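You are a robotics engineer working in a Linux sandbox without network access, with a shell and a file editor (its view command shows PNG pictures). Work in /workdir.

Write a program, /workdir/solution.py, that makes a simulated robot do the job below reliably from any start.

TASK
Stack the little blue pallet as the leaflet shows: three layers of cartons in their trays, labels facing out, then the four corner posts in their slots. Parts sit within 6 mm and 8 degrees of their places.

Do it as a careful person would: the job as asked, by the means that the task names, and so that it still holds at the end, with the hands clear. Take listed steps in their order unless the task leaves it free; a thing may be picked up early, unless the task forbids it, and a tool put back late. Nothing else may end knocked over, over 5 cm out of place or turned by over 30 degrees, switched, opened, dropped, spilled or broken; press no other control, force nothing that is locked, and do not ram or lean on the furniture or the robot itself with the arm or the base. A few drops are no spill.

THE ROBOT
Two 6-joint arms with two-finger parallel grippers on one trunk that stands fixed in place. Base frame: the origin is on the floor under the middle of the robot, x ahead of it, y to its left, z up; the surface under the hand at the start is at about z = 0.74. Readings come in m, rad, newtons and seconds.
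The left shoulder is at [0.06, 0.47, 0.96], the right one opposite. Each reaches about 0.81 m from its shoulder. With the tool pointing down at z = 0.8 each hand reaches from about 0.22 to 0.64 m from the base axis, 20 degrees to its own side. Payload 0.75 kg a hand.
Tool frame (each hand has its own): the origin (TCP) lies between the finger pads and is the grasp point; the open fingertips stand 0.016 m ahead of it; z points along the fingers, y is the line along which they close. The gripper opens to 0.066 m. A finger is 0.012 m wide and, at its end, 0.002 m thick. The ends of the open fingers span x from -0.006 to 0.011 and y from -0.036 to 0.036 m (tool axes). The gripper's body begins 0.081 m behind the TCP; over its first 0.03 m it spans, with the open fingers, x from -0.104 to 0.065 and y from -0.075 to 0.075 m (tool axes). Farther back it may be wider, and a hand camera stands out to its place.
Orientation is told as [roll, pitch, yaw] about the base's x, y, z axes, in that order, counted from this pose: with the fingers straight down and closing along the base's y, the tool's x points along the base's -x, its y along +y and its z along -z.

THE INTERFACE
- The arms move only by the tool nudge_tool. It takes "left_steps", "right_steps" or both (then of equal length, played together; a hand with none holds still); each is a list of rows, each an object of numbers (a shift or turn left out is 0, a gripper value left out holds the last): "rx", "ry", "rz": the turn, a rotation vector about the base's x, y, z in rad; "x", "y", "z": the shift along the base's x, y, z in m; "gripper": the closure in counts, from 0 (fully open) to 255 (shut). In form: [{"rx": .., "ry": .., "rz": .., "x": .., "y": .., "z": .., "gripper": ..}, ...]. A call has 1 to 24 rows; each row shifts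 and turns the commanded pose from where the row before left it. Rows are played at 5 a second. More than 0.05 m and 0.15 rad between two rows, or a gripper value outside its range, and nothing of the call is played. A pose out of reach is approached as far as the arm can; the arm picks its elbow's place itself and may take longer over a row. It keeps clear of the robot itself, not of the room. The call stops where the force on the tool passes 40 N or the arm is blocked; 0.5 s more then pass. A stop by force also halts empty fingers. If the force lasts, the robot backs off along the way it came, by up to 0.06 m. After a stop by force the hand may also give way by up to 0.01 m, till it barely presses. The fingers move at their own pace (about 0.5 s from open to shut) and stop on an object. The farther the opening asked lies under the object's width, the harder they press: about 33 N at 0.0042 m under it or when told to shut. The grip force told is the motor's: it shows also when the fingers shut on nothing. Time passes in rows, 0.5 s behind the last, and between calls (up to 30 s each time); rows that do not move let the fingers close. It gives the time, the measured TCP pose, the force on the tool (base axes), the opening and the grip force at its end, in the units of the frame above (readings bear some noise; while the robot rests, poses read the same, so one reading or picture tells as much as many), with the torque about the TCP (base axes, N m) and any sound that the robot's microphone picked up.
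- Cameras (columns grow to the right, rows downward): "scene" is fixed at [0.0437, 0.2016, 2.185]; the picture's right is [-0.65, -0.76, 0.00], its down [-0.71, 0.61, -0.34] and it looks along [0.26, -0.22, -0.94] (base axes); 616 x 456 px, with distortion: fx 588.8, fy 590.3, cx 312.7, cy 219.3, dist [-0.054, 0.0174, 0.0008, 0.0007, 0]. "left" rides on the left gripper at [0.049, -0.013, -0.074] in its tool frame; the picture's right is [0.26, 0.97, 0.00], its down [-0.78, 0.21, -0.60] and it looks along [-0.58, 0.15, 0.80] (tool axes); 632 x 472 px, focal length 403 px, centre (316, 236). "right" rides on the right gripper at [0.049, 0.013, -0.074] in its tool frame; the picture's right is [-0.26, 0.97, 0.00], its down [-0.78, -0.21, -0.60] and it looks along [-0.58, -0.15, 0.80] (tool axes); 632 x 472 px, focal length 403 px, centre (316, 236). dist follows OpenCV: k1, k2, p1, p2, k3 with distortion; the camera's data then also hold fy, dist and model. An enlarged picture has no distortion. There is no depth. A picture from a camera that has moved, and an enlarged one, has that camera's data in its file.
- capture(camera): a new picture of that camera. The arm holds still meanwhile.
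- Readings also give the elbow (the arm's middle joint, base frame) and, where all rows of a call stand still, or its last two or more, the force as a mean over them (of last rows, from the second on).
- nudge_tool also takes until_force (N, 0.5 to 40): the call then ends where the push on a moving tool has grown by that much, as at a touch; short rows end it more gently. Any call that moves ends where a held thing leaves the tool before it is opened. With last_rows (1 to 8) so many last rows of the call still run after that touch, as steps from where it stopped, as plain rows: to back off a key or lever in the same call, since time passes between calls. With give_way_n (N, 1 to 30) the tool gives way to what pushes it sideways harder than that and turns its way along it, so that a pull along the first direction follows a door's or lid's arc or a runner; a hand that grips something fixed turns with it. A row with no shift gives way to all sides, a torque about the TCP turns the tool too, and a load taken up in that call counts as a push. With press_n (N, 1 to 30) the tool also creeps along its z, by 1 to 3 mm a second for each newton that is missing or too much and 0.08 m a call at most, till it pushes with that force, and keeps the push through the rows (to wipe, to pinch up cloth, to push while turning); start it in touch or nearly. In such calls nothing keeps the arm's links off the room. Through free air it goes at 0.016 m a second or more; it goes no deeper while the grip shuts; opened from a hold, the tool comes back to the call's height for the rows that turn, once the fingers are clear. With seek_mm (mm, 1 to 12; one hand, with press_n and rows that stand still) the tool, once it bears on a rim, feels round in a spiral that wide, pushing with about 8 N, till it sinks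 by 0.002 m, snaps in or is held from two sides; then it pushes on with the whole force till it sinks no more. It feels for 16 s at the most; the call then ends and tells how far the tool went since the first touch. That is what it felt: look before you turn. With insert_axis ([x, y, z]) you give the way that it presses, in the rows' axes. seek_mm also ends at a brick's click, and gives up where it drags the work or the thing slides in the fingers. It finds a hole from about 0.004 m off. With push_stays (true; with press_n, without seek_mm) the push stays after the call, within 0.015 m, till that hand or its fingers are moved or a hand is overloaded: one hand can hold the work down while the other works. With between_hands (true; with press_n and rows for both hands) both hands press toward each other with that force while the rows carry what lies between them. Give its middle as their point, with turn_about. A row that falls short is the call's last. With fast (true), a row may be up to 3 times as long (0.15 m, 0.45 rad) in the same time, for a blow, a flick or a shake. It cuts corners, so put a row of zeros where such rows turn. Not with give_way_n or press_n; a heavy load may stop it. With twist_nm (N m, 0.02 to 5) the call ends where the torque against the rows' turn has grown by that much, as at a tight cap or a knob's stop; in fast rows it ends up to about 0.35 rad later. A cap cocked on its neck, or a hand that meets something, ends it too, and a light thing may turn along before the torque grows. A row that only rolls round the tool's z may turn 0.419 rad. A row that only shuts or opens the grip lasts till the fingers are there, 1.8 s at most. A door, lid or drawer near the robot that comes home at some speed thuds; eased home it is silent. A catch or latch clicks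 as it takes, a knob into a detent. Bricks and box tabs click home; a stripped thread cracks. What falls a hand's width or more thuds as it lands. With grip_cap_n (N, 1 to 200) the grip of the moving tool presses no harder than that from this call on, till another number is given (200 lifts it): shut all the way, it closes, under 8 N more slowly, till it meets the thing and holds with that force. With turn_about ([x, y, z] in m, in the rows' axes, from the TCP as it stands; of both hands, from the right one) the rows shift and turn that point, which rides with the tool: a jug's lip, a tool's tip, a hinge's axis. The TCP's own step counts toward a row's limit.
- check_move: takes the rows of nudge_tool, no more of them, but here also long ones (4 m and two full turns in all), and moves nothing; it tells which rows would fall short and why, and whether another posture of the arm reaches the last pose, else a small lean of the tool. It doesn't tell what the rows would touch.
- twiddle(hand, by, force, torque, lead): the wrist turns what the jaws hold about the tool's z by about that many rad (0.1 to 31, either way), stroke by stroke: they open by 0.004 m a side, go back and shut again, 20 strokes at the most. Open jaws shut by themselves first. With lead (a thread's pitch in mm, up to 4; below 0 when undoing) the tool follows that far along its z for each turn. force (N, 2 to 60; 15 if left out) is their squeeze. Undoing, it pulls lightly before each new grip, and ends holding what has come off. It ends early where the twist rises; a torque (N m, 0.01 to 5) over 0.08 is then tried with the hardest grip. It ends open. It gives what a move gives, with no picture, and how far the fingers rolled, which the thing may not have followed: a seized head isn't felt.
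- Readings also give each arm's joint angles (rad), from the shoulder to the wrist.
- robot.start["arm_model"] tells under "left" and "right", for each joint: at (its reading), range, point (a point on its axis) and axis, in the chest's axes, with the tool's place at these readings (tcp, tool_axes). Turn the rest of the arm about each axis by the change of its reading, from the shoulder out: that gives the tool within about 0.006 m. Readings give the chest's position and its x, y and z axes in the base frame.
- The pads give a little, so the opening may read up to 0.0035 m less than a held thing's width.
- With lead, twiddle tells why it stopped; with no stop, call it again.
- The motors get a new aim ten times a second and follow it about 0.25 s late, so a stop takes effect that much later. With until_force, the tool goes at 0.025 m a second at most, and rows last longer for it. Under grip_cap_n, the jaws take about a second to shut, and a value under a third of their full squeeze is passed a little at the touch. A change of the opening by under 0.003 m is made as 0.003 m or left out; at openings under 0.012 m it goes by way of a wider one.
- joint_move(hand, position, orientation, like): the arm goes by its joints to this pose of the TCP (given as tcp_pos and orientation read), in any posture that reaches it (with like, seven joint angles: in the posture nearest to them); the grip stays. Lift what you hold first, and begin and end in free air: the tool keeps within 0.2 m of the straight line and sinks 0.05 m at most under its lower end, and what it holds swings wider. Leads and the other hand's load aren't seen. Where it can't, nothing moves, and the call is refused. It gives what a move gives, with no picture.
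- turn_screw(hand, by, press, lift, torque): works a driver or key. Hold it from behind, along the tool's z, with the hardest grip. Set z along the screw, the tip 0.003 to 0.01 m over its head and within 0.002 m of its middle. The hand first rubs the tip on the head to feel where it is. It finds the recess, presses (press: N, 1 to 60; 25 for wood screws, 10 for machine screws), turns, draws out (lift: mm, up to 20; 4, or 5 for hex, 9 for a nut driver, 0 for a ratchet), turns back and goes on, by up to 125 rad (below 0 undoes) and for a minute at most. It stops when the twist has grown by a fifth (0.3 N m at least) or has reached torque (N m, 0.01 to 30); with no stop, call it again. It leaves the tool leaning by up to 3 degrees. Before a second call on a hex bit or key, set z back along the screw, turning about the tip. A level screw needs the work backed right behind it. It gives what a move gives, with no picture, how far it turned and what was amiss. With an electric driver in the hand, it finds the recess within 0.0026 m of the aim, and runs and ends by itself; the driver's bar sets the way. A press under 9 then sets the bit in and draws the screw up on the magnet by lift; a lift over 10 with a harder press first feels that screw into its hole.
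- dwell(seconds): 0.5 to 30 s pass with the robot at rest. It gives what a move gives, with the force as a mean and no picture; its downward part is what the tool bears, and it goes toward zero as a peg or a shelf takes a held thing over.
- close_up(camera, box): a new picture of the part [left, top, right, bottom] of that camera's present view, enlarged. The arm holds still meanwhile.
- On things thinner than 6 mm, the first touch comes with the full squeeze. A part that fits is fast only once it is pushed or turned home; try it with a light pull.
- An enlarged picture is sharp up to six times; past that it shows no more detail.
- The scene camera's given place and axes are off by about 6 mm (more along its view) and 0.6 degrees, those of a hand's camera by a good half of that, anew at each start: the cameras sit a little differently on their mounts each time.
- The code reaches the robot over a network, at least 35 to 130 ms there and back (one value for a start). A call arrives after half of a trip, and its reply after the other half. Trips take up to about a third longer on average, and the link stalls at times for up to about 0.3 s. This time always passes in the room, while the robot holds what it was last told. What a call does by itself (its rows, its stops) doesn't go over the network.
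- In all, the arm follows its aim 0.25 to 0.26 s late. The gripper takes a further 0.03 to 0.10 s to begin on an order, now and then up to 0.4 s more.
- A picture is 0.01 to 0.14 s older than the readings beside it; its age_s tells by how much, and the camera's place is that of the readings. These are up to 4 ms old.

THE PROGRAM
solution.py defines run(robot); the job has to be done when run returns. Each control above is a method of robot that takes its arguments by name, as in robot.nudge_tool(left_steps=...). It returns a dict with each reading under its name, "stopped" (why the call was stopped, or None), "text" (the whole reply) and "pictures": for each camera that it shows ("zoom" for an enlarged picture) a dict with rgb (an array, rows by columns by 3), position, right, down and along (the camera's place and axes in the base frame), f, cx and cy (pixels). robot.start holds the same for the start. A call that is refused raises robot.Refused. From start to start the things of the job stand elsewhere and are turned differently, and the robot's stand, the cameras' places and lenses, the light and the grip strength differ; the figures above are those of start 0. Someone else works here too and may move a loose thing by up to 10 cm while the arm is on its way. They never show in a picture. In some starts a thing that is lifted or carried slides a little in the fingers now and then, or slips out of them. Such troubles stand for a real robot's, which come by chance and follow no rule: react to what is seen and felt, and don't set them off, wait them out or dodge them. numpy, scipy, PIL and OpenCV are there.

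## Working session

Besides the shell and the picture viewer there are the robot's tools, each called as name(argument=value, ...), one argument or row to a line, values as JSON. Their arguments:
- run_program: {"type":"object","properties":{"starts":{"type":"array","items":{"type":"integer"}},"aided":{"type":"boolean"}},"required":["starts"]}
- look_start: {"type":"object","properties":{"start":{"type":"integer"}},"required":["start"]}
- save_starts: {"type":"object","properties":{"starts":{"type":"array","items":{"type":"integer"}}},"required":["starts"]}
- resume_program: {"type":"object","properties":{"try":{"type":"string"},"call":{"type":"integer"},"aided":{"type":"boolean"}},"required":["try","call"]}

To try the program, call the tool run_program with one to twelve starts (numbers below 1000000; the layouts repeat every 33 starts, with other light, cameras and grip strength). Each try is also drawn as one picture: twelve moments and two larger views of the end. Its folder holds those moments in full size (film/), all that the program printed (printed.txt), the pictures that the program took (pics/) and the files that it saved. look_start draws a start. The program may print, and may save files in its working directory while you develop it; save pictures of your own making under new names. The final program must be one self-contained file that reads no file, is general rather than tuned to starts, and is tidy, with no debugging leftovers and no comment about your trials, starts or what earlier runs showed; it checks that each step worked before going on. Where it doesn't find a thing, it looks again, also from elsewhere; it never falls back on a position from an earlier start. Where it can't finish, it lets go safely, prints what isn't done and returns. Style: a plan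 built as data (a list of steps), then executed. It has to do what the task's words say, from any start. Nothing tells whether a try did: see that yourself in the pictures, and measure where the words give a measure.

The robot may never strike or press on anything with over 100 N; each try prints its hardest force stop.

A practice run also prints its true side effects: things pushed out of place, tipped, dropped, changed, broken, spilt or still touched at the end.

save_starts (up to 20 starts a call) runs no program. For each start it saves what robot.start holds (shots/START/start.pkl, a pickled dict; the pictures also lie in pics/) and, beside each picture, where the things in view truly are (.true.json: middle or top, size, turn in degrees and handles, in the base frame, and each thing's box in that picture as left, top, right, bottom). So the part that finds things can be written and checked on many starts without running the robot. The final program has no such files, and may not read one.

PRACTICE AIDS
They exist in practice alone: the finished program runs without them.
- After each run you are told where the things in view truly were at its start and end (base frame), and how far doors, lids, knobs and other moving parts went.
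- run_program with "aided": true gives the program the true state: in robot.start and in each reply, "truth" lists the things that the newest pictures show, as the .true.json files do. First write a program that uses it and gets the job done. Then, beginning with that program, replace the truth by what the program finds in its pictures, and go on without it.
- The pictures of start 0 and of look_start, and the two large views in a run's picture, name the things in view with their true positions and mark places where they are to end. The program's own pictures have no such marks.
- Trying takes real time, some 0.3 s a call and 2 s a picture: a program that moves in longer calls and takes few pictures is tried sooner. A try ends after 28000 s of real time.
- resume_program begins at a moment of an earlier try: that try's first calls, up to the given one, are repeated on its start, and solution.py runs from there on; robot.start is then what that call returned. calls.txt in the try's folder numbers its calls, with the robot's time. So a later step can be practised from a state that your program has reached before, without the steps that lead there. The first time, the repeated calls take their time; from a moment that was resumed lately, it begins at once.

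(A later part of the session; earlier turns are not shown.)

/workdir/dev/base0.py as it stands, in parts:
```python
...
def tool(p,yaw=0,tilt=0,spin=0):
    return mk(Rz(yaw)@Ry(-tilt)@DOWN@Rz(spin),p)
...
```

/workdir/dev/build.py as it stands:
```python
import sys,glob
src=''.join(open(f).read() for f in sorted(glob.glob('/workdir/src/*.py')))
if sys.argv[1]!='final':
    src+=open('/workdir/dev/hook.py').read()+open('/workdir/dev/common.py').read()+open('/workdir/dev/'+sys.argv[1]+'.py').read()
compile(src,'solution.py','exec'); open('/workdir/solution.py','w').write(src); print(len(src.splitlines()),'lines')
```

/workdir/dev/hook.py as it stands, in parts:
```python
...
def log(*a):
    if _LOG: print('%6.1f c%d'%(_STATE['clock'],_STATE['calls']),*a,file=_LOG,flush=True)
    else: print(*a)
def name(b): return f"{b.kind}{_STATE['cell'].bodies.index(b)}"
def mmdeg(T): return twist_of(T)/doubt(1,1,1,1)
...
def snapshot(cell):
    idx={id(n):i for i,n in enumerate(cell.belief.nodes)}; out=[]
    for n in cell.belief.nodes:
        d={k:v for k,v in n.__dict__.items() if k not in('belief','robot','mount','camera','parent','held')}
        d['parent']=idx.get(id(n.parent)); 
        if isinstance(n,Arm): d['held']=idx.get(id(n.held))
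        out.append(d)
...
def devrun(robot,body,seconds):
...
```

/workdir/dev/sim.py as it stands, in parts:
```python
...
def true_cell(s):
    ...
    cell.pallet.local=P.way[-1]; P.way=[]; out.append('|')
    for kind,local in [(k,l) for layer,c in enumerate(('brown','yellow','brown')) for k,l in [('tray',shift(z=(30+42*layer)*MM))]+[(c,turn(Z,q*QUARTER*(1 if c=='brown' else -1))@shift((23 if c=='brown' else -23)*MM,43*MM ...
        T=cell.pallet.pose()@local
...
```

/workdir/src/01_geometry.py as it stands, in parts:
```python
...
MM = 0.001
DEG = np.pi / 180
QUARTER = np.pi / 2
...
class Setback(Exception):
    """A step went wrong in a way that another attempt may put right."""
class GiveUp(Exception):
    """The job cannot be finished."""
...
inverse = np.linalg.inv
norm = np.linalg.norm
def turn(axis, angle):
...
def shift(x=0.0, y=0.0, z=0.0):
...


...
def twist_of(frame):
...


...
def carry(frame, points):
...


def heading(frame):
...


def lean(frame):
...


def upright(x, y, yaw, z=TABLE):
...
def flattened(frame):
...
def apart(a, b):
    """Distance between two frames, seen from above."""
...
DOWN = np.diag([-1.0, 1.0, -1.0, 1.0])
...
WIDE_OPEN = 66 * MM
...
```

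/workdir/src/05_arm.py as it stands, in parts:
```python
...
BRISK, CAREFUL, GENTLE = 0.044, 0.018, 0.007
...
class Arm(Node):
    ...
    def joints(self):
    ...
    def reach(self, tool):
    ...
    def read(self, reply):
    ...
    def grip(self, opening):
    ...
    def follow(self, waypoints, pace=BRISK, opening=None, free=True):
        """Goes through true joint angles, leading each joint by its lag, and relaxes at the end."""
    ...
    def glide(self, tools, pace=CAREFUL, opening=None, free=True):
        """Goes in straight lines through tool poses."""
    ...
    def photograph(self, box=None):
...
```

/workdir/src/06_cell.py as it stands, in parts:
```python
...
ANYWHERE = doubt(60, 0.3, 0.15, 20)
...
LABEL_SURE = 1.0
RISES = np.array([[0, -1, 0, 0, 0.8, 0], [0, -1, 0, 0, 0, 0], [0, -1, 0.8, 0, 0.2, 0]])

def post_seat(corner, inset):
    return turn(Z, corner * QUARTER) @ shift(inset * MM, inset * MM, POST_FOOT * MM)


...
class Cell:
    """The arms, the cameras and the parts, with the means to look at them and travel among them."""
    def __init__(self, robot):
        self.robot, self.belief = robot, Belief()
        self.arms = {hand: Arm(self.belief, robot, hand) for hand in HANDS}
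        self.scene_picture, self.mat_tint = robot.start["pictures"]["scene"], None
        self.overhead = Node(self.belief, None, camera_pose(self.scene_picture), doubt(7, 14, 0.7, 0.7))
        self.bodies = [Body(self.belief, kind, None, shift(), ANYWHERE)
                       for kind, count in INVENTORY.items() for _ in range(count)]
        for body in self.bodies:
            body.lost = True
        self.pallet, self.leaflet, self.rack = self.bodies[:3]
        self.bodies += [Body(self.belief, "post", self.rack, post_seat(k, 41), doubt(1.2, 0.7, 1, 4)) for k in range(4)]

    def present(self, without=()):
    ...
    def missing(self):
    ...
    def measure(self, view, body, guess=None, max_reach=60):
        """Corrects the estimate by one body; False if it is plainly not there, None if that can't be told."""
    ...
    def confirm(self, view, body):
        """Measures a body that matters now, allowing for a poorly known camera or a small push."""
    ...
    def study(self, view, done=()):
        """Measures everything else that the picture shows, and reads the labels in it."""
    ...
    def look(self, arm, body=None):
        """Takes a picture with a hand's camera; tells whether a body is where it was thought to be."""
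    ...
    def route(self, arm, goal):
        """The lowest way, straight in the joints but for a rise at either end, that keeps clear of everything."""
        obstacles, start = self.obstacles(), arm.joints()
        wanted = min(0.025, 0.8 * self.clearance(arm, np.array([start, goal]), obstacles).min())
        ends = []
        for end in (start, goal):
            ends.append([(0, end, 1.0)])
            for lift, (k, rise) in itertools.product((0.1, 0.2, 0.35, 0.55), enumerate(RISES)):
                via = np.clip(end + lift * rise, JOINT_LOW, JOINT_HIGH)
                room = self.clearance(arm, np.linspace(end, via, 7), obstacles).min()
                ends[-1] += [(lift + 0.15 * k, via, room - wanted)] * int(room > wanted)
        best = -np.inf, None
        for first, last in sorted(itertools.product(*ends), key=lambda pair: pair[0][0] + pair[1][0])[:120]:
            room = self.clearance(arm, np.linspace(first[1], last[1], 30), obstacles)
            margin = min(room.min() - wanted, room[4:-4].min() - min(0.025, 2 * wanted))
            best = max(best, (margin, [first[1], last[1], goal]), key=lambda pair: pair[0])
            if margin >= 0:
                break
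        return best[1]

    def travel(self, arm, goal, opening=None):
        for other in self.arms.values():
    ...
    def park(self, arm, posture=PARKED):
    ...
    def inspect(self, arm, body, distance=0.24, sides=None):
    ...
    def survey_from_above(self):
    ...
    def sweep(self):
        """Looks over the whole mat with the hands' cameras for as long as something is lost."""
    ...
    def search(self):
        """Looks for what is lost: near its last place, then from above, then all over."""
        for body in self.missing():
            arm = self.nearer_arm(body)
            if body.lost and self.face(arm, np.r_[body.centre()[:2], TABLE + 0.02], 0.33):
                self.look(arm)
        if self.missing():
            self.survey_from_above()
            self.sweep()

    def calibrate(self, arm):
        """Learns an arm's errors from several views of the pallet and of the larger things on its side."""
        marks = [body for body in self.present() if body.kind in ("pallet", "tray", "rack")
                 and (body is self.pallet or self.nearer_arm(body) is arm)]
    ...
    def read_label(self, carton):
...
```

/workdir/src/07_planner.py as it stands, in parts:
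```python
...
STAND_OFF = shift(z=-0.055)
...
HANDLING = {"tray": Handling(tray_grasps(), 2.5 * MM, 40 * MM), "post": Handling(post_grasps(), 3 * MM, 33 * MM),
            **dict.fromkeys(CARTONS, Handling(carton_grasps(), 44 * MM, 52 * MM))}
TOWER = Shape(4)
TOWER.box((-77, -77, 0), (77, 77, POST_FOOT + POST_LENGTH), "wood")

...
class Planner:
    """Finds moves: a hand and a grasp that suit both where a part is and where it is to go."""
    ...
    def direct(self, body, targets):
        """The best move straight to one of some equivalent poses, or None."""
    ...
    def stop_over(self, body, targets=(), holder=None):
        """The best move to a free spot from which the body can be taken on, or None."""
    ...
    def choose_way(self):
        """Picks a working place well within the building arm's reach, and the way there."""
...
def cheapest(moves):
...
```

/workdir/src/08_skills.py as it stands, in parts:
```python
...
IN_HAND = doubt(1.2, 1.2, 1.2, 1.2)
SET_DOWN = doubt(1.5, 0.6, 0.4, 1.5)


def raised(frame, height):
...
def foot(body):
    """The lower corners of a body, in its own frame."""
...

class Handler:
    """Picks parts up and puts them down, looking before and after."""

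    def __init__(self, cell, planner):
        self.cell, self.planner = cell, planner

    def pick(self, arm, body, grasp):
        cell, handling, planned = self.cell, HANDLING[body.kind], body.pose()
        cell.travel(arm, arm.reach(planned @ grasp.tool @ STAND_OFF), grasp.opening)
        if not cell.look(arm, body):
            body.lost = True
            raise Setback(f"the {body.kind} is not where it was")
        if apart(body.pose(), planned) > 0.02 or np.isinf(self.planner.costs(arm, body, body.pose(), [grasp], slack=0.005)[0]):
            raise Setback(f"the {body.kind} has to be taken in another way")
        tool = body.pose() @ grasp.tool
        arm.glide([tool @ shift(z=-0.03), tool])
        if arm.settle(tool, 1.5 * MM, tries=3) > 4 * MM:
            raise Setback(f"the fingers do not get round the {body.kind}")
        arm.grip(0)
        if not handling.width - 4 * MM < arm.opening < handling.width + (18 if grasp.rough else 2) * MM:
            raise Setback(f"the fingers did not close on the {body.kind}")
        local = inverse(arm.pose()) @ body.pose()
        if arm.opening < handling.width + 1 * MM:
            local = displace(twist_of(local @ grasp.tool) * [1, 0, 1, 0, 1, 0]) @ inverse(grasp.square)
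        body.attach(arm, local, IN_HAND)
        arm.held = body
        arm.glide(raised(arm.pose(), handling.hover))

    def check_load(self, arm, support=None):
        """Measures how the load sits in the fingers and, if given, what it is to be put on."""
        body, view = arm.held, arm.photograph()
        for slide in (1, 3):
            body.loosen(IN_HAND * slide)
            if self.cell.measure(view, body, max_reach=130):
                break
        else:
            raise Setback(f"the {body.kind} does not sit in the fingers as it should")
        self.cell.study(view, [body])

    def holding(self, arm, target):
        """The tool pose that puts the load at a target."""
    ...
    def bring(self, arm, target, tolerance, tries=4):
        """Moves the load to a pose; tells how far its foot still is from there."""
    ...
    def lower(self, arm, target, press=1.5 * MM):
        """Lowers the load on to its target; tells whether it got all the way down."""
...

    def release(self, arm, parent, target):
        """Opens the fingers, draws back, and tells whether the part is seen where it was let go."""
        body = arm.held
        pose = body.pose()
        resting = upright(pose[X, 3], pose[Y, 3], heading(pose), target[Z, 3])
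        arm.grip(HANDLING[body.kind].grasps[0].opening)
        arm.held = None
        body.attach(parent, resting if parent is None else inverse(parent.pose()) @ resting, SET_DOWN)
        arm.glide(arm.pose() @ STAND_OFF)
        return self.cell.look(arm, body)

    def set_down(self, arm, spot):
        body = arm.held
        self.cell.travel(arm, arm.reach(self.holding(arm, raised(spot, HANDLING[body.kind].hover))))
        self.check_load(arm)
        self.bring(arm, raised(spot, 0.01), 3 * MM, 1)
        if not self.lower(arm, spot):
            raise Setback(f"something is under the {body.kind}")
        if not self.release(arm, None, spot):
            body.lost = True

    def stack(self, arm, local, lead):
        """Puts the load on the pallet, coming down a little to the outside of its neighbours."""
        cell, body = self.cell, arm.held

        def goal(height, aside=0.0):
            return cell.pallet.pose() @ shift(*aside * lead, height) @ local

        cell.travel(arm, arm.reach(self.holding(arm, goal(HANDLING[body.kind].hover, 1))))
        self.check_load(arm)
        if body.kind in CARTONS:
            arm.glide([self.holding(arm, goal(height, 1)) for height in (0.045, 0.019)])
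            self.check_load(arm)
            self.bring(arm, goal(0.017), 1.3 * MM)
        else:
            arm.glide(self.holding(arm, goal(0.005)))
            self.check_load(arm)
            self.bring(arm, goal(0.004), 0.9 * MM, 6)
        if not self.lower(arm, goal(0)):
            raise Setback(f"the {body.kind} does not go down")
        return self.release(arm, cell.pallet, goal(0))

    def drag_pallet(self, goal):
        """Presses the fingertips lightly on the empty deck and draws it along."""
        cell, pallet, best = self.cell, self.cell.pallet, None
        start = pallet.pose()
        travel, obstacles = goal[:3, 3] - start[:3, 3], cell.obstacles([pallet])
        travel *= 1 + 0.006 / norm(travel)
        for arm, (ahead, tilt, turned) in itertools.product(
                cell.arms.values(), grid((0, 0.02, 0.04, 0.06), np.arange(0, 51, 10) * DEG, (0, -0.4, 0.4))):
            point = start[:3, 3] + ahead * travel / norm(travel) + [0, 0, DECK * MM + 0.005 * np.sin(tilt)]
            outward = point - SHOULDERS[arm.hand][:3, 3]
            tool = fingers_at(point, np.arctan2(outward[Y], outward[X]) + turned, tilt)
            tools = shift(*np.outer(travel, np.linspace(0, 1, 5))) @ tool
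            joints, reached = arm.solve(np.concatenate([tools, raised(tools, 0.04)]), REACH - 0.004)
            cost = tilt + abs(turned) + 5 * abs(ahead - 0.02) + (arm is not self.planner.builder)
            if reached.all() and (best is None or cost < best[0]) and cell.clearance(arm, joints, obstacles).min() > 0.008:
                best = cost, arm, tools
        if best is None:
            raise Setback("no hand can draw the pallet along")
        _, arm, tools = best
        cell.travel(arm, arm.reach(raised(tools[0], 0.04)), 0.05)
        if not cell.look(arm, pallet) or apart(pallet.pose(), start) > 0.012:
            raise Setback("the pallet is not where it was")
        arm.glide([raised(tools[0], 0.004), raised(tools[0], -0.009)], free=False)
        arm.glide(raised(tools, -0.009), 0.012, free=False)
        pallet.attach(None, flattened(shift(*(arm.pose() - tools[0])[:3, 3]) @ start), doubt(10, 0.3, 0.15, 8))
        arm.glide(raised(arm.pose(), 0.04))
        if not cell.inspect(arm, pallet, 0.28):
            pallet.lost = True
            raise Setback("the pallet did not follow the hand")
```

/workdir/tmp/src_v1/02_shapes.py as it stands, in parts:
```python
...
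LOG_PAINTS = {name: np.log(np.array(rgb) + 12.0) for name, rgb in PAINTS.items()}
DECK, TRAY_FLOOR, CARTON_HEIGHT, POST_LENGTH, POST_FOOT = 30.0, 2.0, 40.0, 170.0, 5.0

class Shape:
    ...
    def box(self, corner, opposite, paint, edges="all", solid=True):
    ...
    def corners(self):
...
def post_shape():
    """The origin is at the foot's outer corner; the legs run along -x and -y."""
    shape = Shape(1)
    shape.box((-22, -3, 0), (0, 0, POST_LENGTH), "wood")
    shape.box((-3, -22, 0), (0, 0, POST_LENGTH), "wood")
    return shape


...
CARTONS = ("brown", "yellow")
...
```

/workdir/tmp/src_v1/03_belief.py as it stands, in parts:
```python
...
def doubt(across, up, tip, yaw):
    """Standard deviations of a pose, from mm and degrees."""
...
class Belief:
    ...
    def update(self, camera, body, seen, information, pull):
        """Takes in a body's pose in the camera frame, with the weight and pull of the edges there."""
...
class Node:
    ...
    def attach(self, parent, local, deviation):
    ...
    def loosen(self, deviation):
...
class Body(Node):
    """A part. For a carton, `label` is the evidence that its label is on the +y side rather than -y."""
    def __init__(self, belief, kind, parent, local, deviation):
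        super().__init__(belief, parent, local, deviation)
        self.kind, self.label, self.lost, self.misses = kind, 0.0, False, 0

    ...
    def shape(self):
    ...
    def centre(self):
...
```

View /workdir/tmp/t.png

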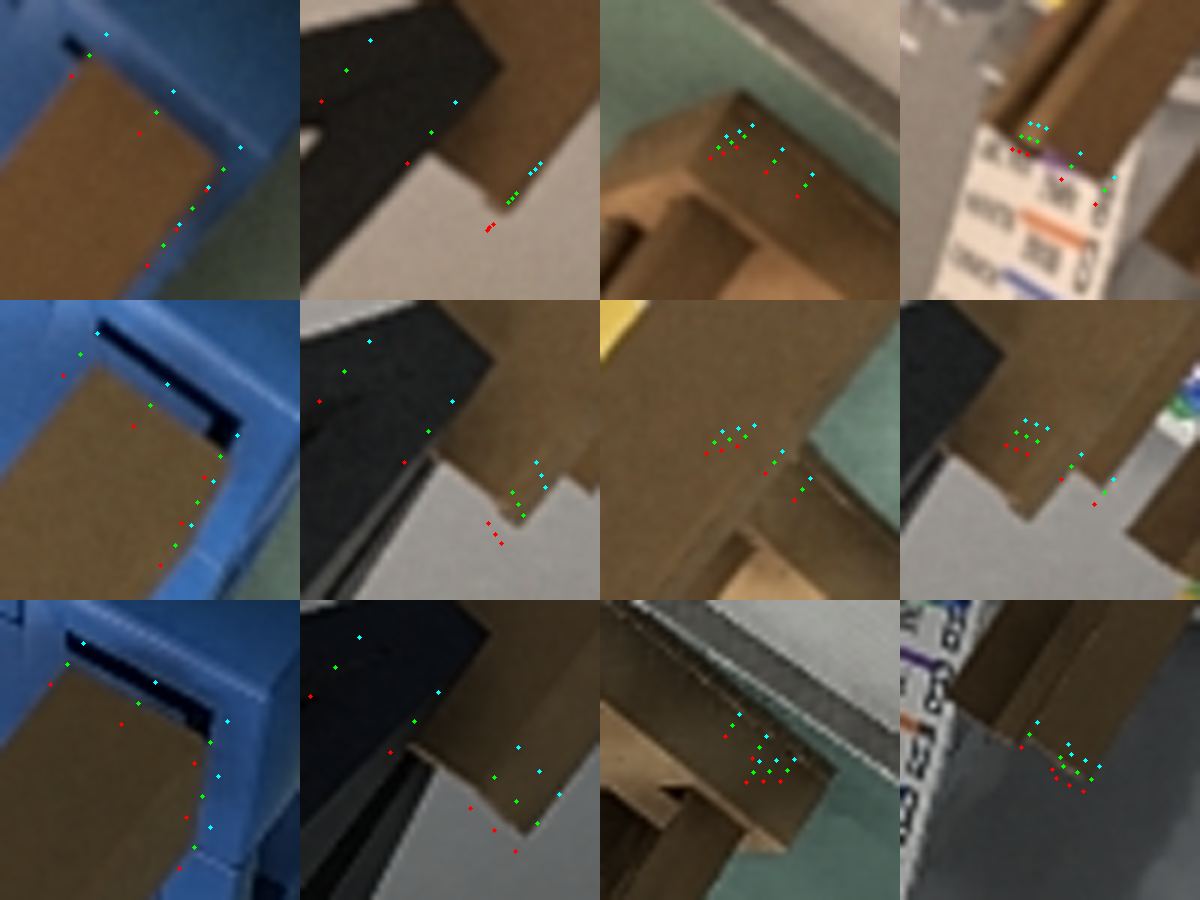

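```bash
cd /workdir
python - <<'EOF'
import re
s=open('src/02_shapes.py').read()
s=s.replace("DECK, TRAY_FLOOR, CARTON_HEIGHT, POST_LENGTH, POST_FOOT = 30.0, 2.0, 40.0, 170.0, 5.0","DECK, TRAY_FLOOR, CARTON_HEIGHT, POST_LENGTH, SLOT_FLOOR, RACK_FLOOR = 30.0, 2.0, 40.0, 170.0, 8.0, 6.0")
s=s.replace('''    shape.box((-22, -3, 0), (0, 0, POST_LENGTH), "wood")
    shape.box((-3, -22, 0), (0, 0, POST_LENGTH), "wood")
''','''    shape.box((-22, -3, 0), (-1.5, 0, POST_LENGTH), "wood")
    shape.box((-3, -22, 0), (0, -1.5, POST_LENGTH), "wood")
''')
s=s.replace('''"""The origin is at the foot's outer corner; the legs run along -x and -y."""''','''"""The origin is at the foot's rounded outer corner; the legs run along -x and -y."""''')
open('src/02_shapes.py','w').write(s)
s=open('src/06_cell.py').read()
s=s.replace('''def post_seat(corner, inset):
    return turn(Z, corner * QUARTER) @ shift(inset * MM, inset * MM, POST_FOOT * MM)''','''def post_seat(corner, inset, floor):
    return turn(Z, corner * QUARTER) @ shift(inset * MM, inset * MM, floor * MM)''')
s=s.replace('''        self.bodies += [Body(self.belief, "post", self.rack, post_seat(k, 41), doubt(1.2, 0.7, 1, 4)) for k in range(4)]''','''        self.bodies += [Body(self.belief, "post", self.rack, post_seat(corner, 41, RACK_FLOOR), doubt(1.2, 0.5, 1, 4))
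                        for corner in range(4)]''')
s=s.replace('''            if margin >= 0:
                break
        return best[1]''','''            if margin >= 0:
                break
        if best[0] + wanted < min(0.002, wanted - 0.002):
            raise Setback(f"the {arm.hand} arm finds no clear way")
        return best[1]''')
open('src/06_cell.py','w').write(s)
s=open('src/07_planner.py').read()
s=s.replace("POST_FOOT + POST_LENGTH","SLOT_FLOOR + POST_LENGTH")
open('src/07_planner.py','w').write(s)

s=open('src/08_skills.py').read()
a=s.index('    def release'); b=s.index('    def drag_pallet')
s=s[:a]+'''    def release(self, arm, parent, target):
        """Opens the fingers, draws back and looks at the part; it counts as lost if it isn't seen."""
        cell, body = self.cell, arm.held
        pose = body.pose()
        resting = target if body.kind == "post" and parent else upright(*pose[:2, 3], heading(pose), target[Z, 3])
        arm.grip(HANDLING[body.kind].grasps[0].opening)
        arm.held = None
        body.attach(parent, resting if parent is None else inverse(parent.pose()) @ resting, SET_DOWN[body.kind])
        arm.glide(arm.pose() @ STAND_OFF)
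        if not cell.look(arm, body) and not cell.inspect(arm, body):
            body.attach(None, flattened(resting), ANYWHERE)
            body.lost = True
            raise Setback(f"the {body.kind} is not where it was let go")

    def set_down(self, arm, spot):
        body = arm.held
        self.cell.travel(arm, arm.reach(self.holding(arm, raised(spot, HANDLING[body.kind].hover))))
        self.check_load(arm)
        self.bring(arm, raised(spot, 0.008), 3 * MM, 2)
        if not self.lower(arm, spot):
            raise Setback(f"something is under the {body.kind}")
        self.release(arm, None, spot)

    def jostle(self):
        """Allows for the pallet and its top layer having been nudged."""
        load = self.cell.load()
        self.cell.pallet.loosen(doubt(0.3, 0, 0, 0.15))
        for body in load:
            if body.local[Z, 3] > max(other.local[Z, 3] for other in load) - 0.01:
                body.loosen(doubt(0.7, 0.1, 0.1, 0.6))

    def stack(self, arm, local):
        """Puts a tray or a carton on the pallet; a carton comes down a little outside its neighbours."""
        cell, body = self.cell, arm.held
        outward = np.sign(local[:2, 3]) * 6 * MM * (body.kind in CARTONS)

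        def goal(height, aside=0):
            return cell.pallet.pose() @ shift(*aside * outward, height) @ local

        cell.travel(arm, arm.reach(self.holding(arm, goal(HANDLING[body.kind].hover, 1))))
        self.check_load(arm, cell.pallet)
        for _ in range(3):
            if body.kind in CARTONS:
                arm.glide([self.holding(arm, goal(height, 1)) for height in (0.045, 0.02)])
                self.check_load(arm)
                self.bring(arm, goal(0.018), 1.2 * MM)
            else:
                arm.glide(self.holding(arm, goal(0.006)))
                self.check_load(arm)
                self.bring(arm, goal(0.004), 0.8 * MM, 6)
            down = self.lower(arm, goal(0))
            self.jostle()
            if down:
                return self.release(arm, cell.pallet, goal(0))
            arm.glide(raised(arm.pose(), 0.02))
            self.check_load(arm)
        raise Setback(f"the {body.kind} does not go down")

    def insert(self, arm, seat):
        """Lines a post's foot up with its slot by eye and pokes, until it goes in."""
        cell, post = self.cell, arm.held

        def goal(height, aside=0.0):
            return cell.pallet.pose() @ seat @ shift(aside, aside, (DECK - SLOT_FLOOR) * MM + height)

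        def offset():
            return (inverse(goal(0)) @ post.pose())[:3, 3]

        def sink(depth):
            arm.glide(self.holding(arm, goal(-depth)), GENTLE, free=False)
            return -offset()[Z]

        cell.travel(arm, arm.reach(self.holding(arm, goal(0.011, 0.008))))
        self.check_load(arm, cell.pallet)
        for _ in range(POKES):
            for _ in range(3):
                self.bring(arm, goal(0.004), 0.6 * MM, 2)
                self.check_load(arm)
                if norm(offset()[:2]) < 0.8 * MM:
                    break
            if sink(0.005) > 0.002 and sink(0.013) > 0.008:
                break
            arm.glide(raised(arm.pose(), 0.004 - min(offset()[Z], 0)), GENTLE)
            self.jostle()
            self.check_load(arm)
        else:
            raise Setback("the post does not find its slot")
        sink((DECK - SLOT_FLOOR + 3) * MM)
        self.jostle()
        self.release(arm, cell.pallet, cell.pallet.pose() @ seat)

'''+s[b:]
s=s.replace('''SET_DOWN = doubt(1.5, 0.6, 0.4, 1.5)
''','''SET_DOWN = {"post": doubt(1.2, 1.5, 1.2, 2), **dict.fromkeys(("tray", *CARTONS), doubt(1.5, 0.6, 0.4, 1.5))}
POKES = 14
''')
s=s.replace('''        self.cell.study(view, [body])

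    def holding''','''        if support is not None and self.cell.measure(view, support) is False and not self.cell.confirm(view, support):
            support.lost = True
            raise Setback(f"the {support.kind} is not where it was")
        self.cell.study(view, [body, support] if support else [body])

    def holding''')
s=s.replace('''        arm.grip(0)
        if not handling.width - 4 * MM < arm.opening < handling.width + (18 if grasp.rough else 2) * MM:
''','''        arm.grip(0)
        if not grips(arm, body) or arm.opening > handling.width + (18 if grasp.square is not grasp.tool else 2) * MM:
''')
s=s.replace('''class Handler:''','''def grips(arm, body):
    return arm.opening > max(HANDLING[body.kind].width - 5 * MM, 0.6 * MM)


class Handler:''')
s=s.replace('''        body, view = arm.held, arm.photograph()
        for slide''','''        body, view = arm.held, arm.photograph()
        if not grips(arm, body):
            raise Setback(f"the {body.kind} has slipped out of the fingers")
        for slide''')
open('src/08_skills.py','w').write(s)
EOF
cat > src/09_job.py <<'EOF'


# ---------------------------------------------------------------- the job

Slot = namedtuple("Slot", "kind pose")
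Step = namedtuple("Step", "name action arguments")
LAYERS = (("brown", 1), ("yellow", -1), ("brown", 1))
ATTEMPTS = 8


def poses_for(body, slot):
    """The ways in which a body may sit in a slot; a carton has its label on the slot's +y side."""
    quarters = range(4) if body.kind == "tray" else [2 * (body.kind in CARTONS and body.label < 0)]
    return [slot.pose @ turn(Z, k * QUARTER) for k in quarters]


def misfit(body, slot):
    """How far a stacked body's middle is from its place, and by what angle it is turned."""
    middle = shift(*body.shape.corners().mean(0))
    twists = [twist_of(inverse(pose @ middle) @ body.local @ middle) for pose in poses_for(body, slot)]
    return min(((norm(twist[:3]), norm(twist[3:])) for twist in twists), key=lambda pair: pair[1])


def overhang(tray):
    """How far a tray's corners reach out toward the posts."""
    return np.abs(carry(tray.local, foot(tray))[:, :2]).max() - tray.shape.high[:, X].max()


class Job:
    """The steps of the plan. Each one looks at the state of things first, so it can be begun again."""

    def __init__(self, robot):
        self.cell = Cell(robot)
        self.planner = Planner(self.cell)
        self.handler = Handler(self.cell, self.planner)
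        self.calibrated, self.home, self.placings = [], None, {}

    def take_stock(self):
        cell = self.cell
        cell.survey_from_above()
        for arm in 2 * list(cell.arms.values()):
            if arm not in self.calibrated:
                self.calibrated += [arm] * cell.calibrate(arm)
            if arm not in self.calibrated:
                cell.sweep()
        cell.sweep()
        if cell.pallet.lost or len(self.calibrated) < len(cell.arms):
            raise Setback("the pallet is not to be seen")
        self.home = cell.pallet.pose()

    def account_for_all(self):
        if any(not body.searched for body in self.cell.missing()):
            self.cell.search()
        if self.cell.pallet.lost:
            self.cell.pallet.searched = False
            raise Setback("the pallet is not to be seen")

    def set_aside(self, move):
        self.handler.pick(move.arm, move.body, move.grasp)
        self.handler.set_down(move.arm, move.target)

    def fetch_pallet(self):
        cell, planner = self.cell, self.planner
        self.account_for_all()
        planner.choose_way()
        for _ in range(10):
            blockers = planner.blockers(planner.way)
            if not blockers:
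                break
            self.set_aside(self.first_move(planner.stop_over(body) for body in blockers))
        if planner.blockers(planner.way) != []:
            raise Setback("the pallet's way is not clear")
        for goal in (planner.way[len(planner.way) // 2 - 1], planner.way[-1]):
            for _ in range(4):
                if apart(cell.pallet.pose(), goal) > 0.014:
                    self.handler.drag_pallet(goal)
        if apart(cell.pallet.pose(), planner.way[-1]) > 0.025:
            raise Setback("the pallet does not come")
        planner.way = []

    def first_move(self, moves):
        move = next((move for move in moves if move is not None), None)
        if move is None:
            raise Setback("no hand can take the part")
        return move

    def occupant(self, slot):
        near = [body for body in self.cell.load() if body.kind == slot.kind and misfit(body, slot)[0] < 0.025]
        return near[0] if near else None

    def satisfied(self, body, slot):
        """The first placings have to be neat; later ones need only be within the job's measure."""
        distance, angle = misfit(body, slot)
        patience = self.placings.get(id(slot), 0)
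        if body.kind == "tray" and overhang(body) > (1.1 + 0.3 * patience) * MM:
            return False
        return distance < min(2.8 + 0.7 * patience, 5.5) * MM and angle < min(3 + patience, 7) * DEG

    def fill(self, slot):
        """Gets a part of the right kind into a slot, by way of the table if no single move does it."""
        cell, planner = self.cell, self.planner
        for _ in range(10):
            self.account_for_all()
            body = self.occupant(slot)
            if body is not None and self.satisfied(body, slot):
                return
            loose = [b for b in cell.present() if b.kind == slot.kind and b.parent is not cell.pallet]
            loose.sort(key=lambda b: apart(b.pose(), cell.pallet.pose()))
            choice = [body] if body is not None else loose
            targets = {b: [cell.pallet.pose() @ pose for pose in poses_for(b, slot)] for b in choice}
            moves = [planner.direct(b, targets[b]) for b in choice]
            move = cheapest([m._replace(cost=m.cost + 12 * apart(m.body.pose(), cell.pallet.pose())) for m in moves if m])
            if move is None:
                self.set_aside(self.first_move(planner.stop_over(b, targets[b]) for b in choice))
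            elif slot.kind in CARTONS and abs(move.body.label) < LABEL_SURE:
                if not cell.read_label(move.body):
                    self.set_aside(self.first_move([planner.stop_over(move.body)]))
            else:
                local = inverse(cell.pallet.pose()) @ move.target
                self.handler.pick(move.arm, move.body, move.grasp)
                (self.handler.insert if slot.kind == "post" else self.handler.stack)(move.arm, local)
                self.placings[id(slot)] = self.placings.get(id(slot), 0) + 1
        raise Setback(f"no {slot.kind} stays in its place")

    def recover(self):
        """Gets the hands empty and up after a setback."""
        for arm in self.cell.arms.values():
            body = arm.held
            if body is not None and not grips(arm, body):
                body.attach(None, flattened(body.pose()), ANYWHERE)
                arm.held, body.lost = None, True
            if arm.held is None and arm.opening < 0.055:
                arm.grip(min(arm.opening + 0.014, WIDE_OPEN))
            if arm.pose()[Z, 3] < 0.95:
                arm.follow(arm.joints() + 0.1 * RISES[0], CAREFUL)
            if arm.held is not None:
                self.handler.set_down(arm, self.first_move([self.planner.stop_over(body, holder=arm)]).target)

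    def stand_clear(self):
        for arm in self.cell.arms.values():
            self.cell.park(arm)


def make_plan():
    plan = [Step("find the parts", Job.take_stock, ()), Step("draw the pallet within reach", Job.fetch_pallet, ())]
    for layer, (colour, mirror) in enumerate(LAYERS):
        floor = (DECK + layer * (TRAY_FLOOR + CARTON_HEIGHT)) * MM
        plan.append(Step(f"tray {layer + 1}", Job.fill, (Slot("tray", shift(z=floor)),)))
        for k in range(4):
            pose = turn(Z, -mirror * k * QUARTER) @ shift(mirror * 23 * MM, 43 * MM, floor + TRAY_FLOOR * MM)
            plan.append(Step(f"carton {k + 1} of layer {layer + 1}", Job.fill, (Slot(colour, pose),)))
    for corner in range(4):
        plan.append(Step(f"post {corner + 1}", Job.fill, (Slot("post", post_seat(corner, 76, SLOT_FLOOR)),)))
    return plan + [Step("stand clear", Job.stand_clear, ())]


def carry_out(job, step):
    trouble = None
    for _ in range(ATTEMPTS):
        try:
            if trouble is not None:
                job.recover()
            return step.action(job, *step.arguments)
        except Setback as setback:
            trouble = setback
    raise GiveUp(trouble)


def run(robot):
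    job, plan = Job(robot), make_plan()
    for done, step in enumerate(plan):
        try:
            carry_out(job, step)
        except GiveUp as reason:
            print(f"Stopped because {reason}. Not done: {', '.join(step.name for step in plan[done:])}.")
            return
    print("The pallet is stacked.")
EOF
python - <<'EOF'
s=open('/workdir/src/03_belief.py').read()
s=s.replace("self.kind, self.label, self.lost, self.misses = kind, 0.0, False, 0","self.kind, self.label = kind, 0.0\n        self.lost, self.searched, self.misses = False, False, 0")
open('/workdir/src/03_belief.py','w').write(s)
s=open('/workdir/src/06_cell.py').read()
s=s.replace('''            self.survey_from_above()
            self.sweep()

    def calibrate''','''            self.survey_from_above()
            self.sweep()
        for body in self.bodies:
            body.searched = body.lost

    def calibrate''')
open('/workdir/src/06_cell.py','w').write(s)
EOF
cat > dev/full.py <<'EOF'
_run=run
def _wrap(cls,fn,before=None,after=None):
    f=getattr(cls,fn)
    def g(s,*a,**k):
        if before: before(s,*a,**k)
        r=f(s,*a,**k)
        if after: after(s,r,*a,**k)
        return r
    setattr(cls,fn,g)
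def _gd(g): return 'tilt %.0f %s'%(lean(g.tool@DOWN)/DEG,'ROUGH' if g.rough else '')
_wrap(Handler,'pick',lambda s,arm,b,g:log('PICK',arm.hand,name(b),np.round(b.centre()[:2],2),_gd(g)),lambda s,r,arm,b,g:log('  gap %.1f'%(arm.opening/MM)))
_wrap(Handler,'set_down',lambda s,arm,t:log('SETDOWN',np.round(t[:2,3],2)))
_wrap(Handler,'lower',None,lambda s,r,arm,t,*a:log('  lower',r,mmdeg(inverse(t)@arm.held.pose())))
_wrap(Handler,'release',lambda s,arm,p,t:_STATE.update(b=arm.held),lambda s,r,arm,p,t:log('  released',name(_STATE['b']),mmdeg(inverse(p.pose()@_STATE.get('pl',np.eye(4)) if 0 else t)@_STATE['b'].pose())))
_wrap(Handler,'drag_pallet',None,lambda s,r,g:log('DRAGGED',s.cell.pallet.centre()[:2]*1000,g[:2,3]*1000))
_wrap(Handler,'jostle',lambda s:log('  poke',_STATE['cell'].arms['right'].held.pose()[:3,3]*1000) if getattr(_STATE['cell'].arms['right'].held,'kind','')=='post' else 0)
_wrap(Cell,'search',lambda s:log('SEARCH',[name(b) for b in s.missing()]),lambda s,r:log('SEARCHED',[name(b) for b in s.missing()]))
_wrap(Cell,'adopt',None,lambda s,r,v,b,g:log('ADOPT',name(b),r,g[:2,3]) if _STATE['pics']>8 else 0)
_co=carry_out
def _keep(job):
    with open('keep.pkl','ab') as f: _pk.dump((_STATE['calls'],_zl.compress(_pk.dumps(dict(s=snapshot(job.cell),home=job.home,step=_STATE['step'])),1)),f)
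def carry_out(job,step):
    _STATE['job']=job; _STATE['step']=step.name; _keep(job); log('STEP',step.name); _co(job,step)
def _summary():
    job=_STATE['job']; out=[]
    for st in make_plan():
        if st.action is Job.fill:
            sl=st.arguments[0]; b=job.occupant(sl)
            out.append('-' if b is None else '%s%.1f/%.1f'%(b.kind[0],misfit(b,sl)[0]/MM,misfit(b,sl)[1]/DEG)+('o%.1f'%(overhang(b)/MM) if b.kind=='tray' else ''))
    print(' '.join(out)); log('SUMMARY',*out)
def body(robot):
    try: _run(robot)
    finally: _summary()
def run(robot): devrun(robot,body,2700)
EOF
sed -i 's/post_seat(k,76)/post_seat(k,76,8)/' dev/sim.py; python dev/build.py full; OMP_NUM_THREADS=1 timeout 250 python - <<'EOF'
__name__='x'
exec(open('/workdir/dev/sim.py').read())
cell=true_cell(7); P=Planner(cell); cell.pallet.local=upright(.39,-.1,0)
for b in cell.present():
    if b.kind in CARTONS+('tray',): b.lost=True
tg=[cell.pallet.pose()@post_seat(0,76,8)]
for b in cell.bodies[-4:]:
    m=P.direct(b,tg); print(name(b),m and m.cost)
    if not m:
        m=P.stop_over(b,tg); print('  ',m and (m.cost,m.target[:3,3],lean(m.grasp.tool@DOWN)/DEG))
EOF
```

```text
1866 lines
post18 1.4356180882843417
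post19 1.4356180882843417
post20 1.3330742369759336
post21 None
   (np.float64(2.837654057577968), array([ 0.61, -0.5 ,  0.74]), np.float64(15.999999999999993))
```

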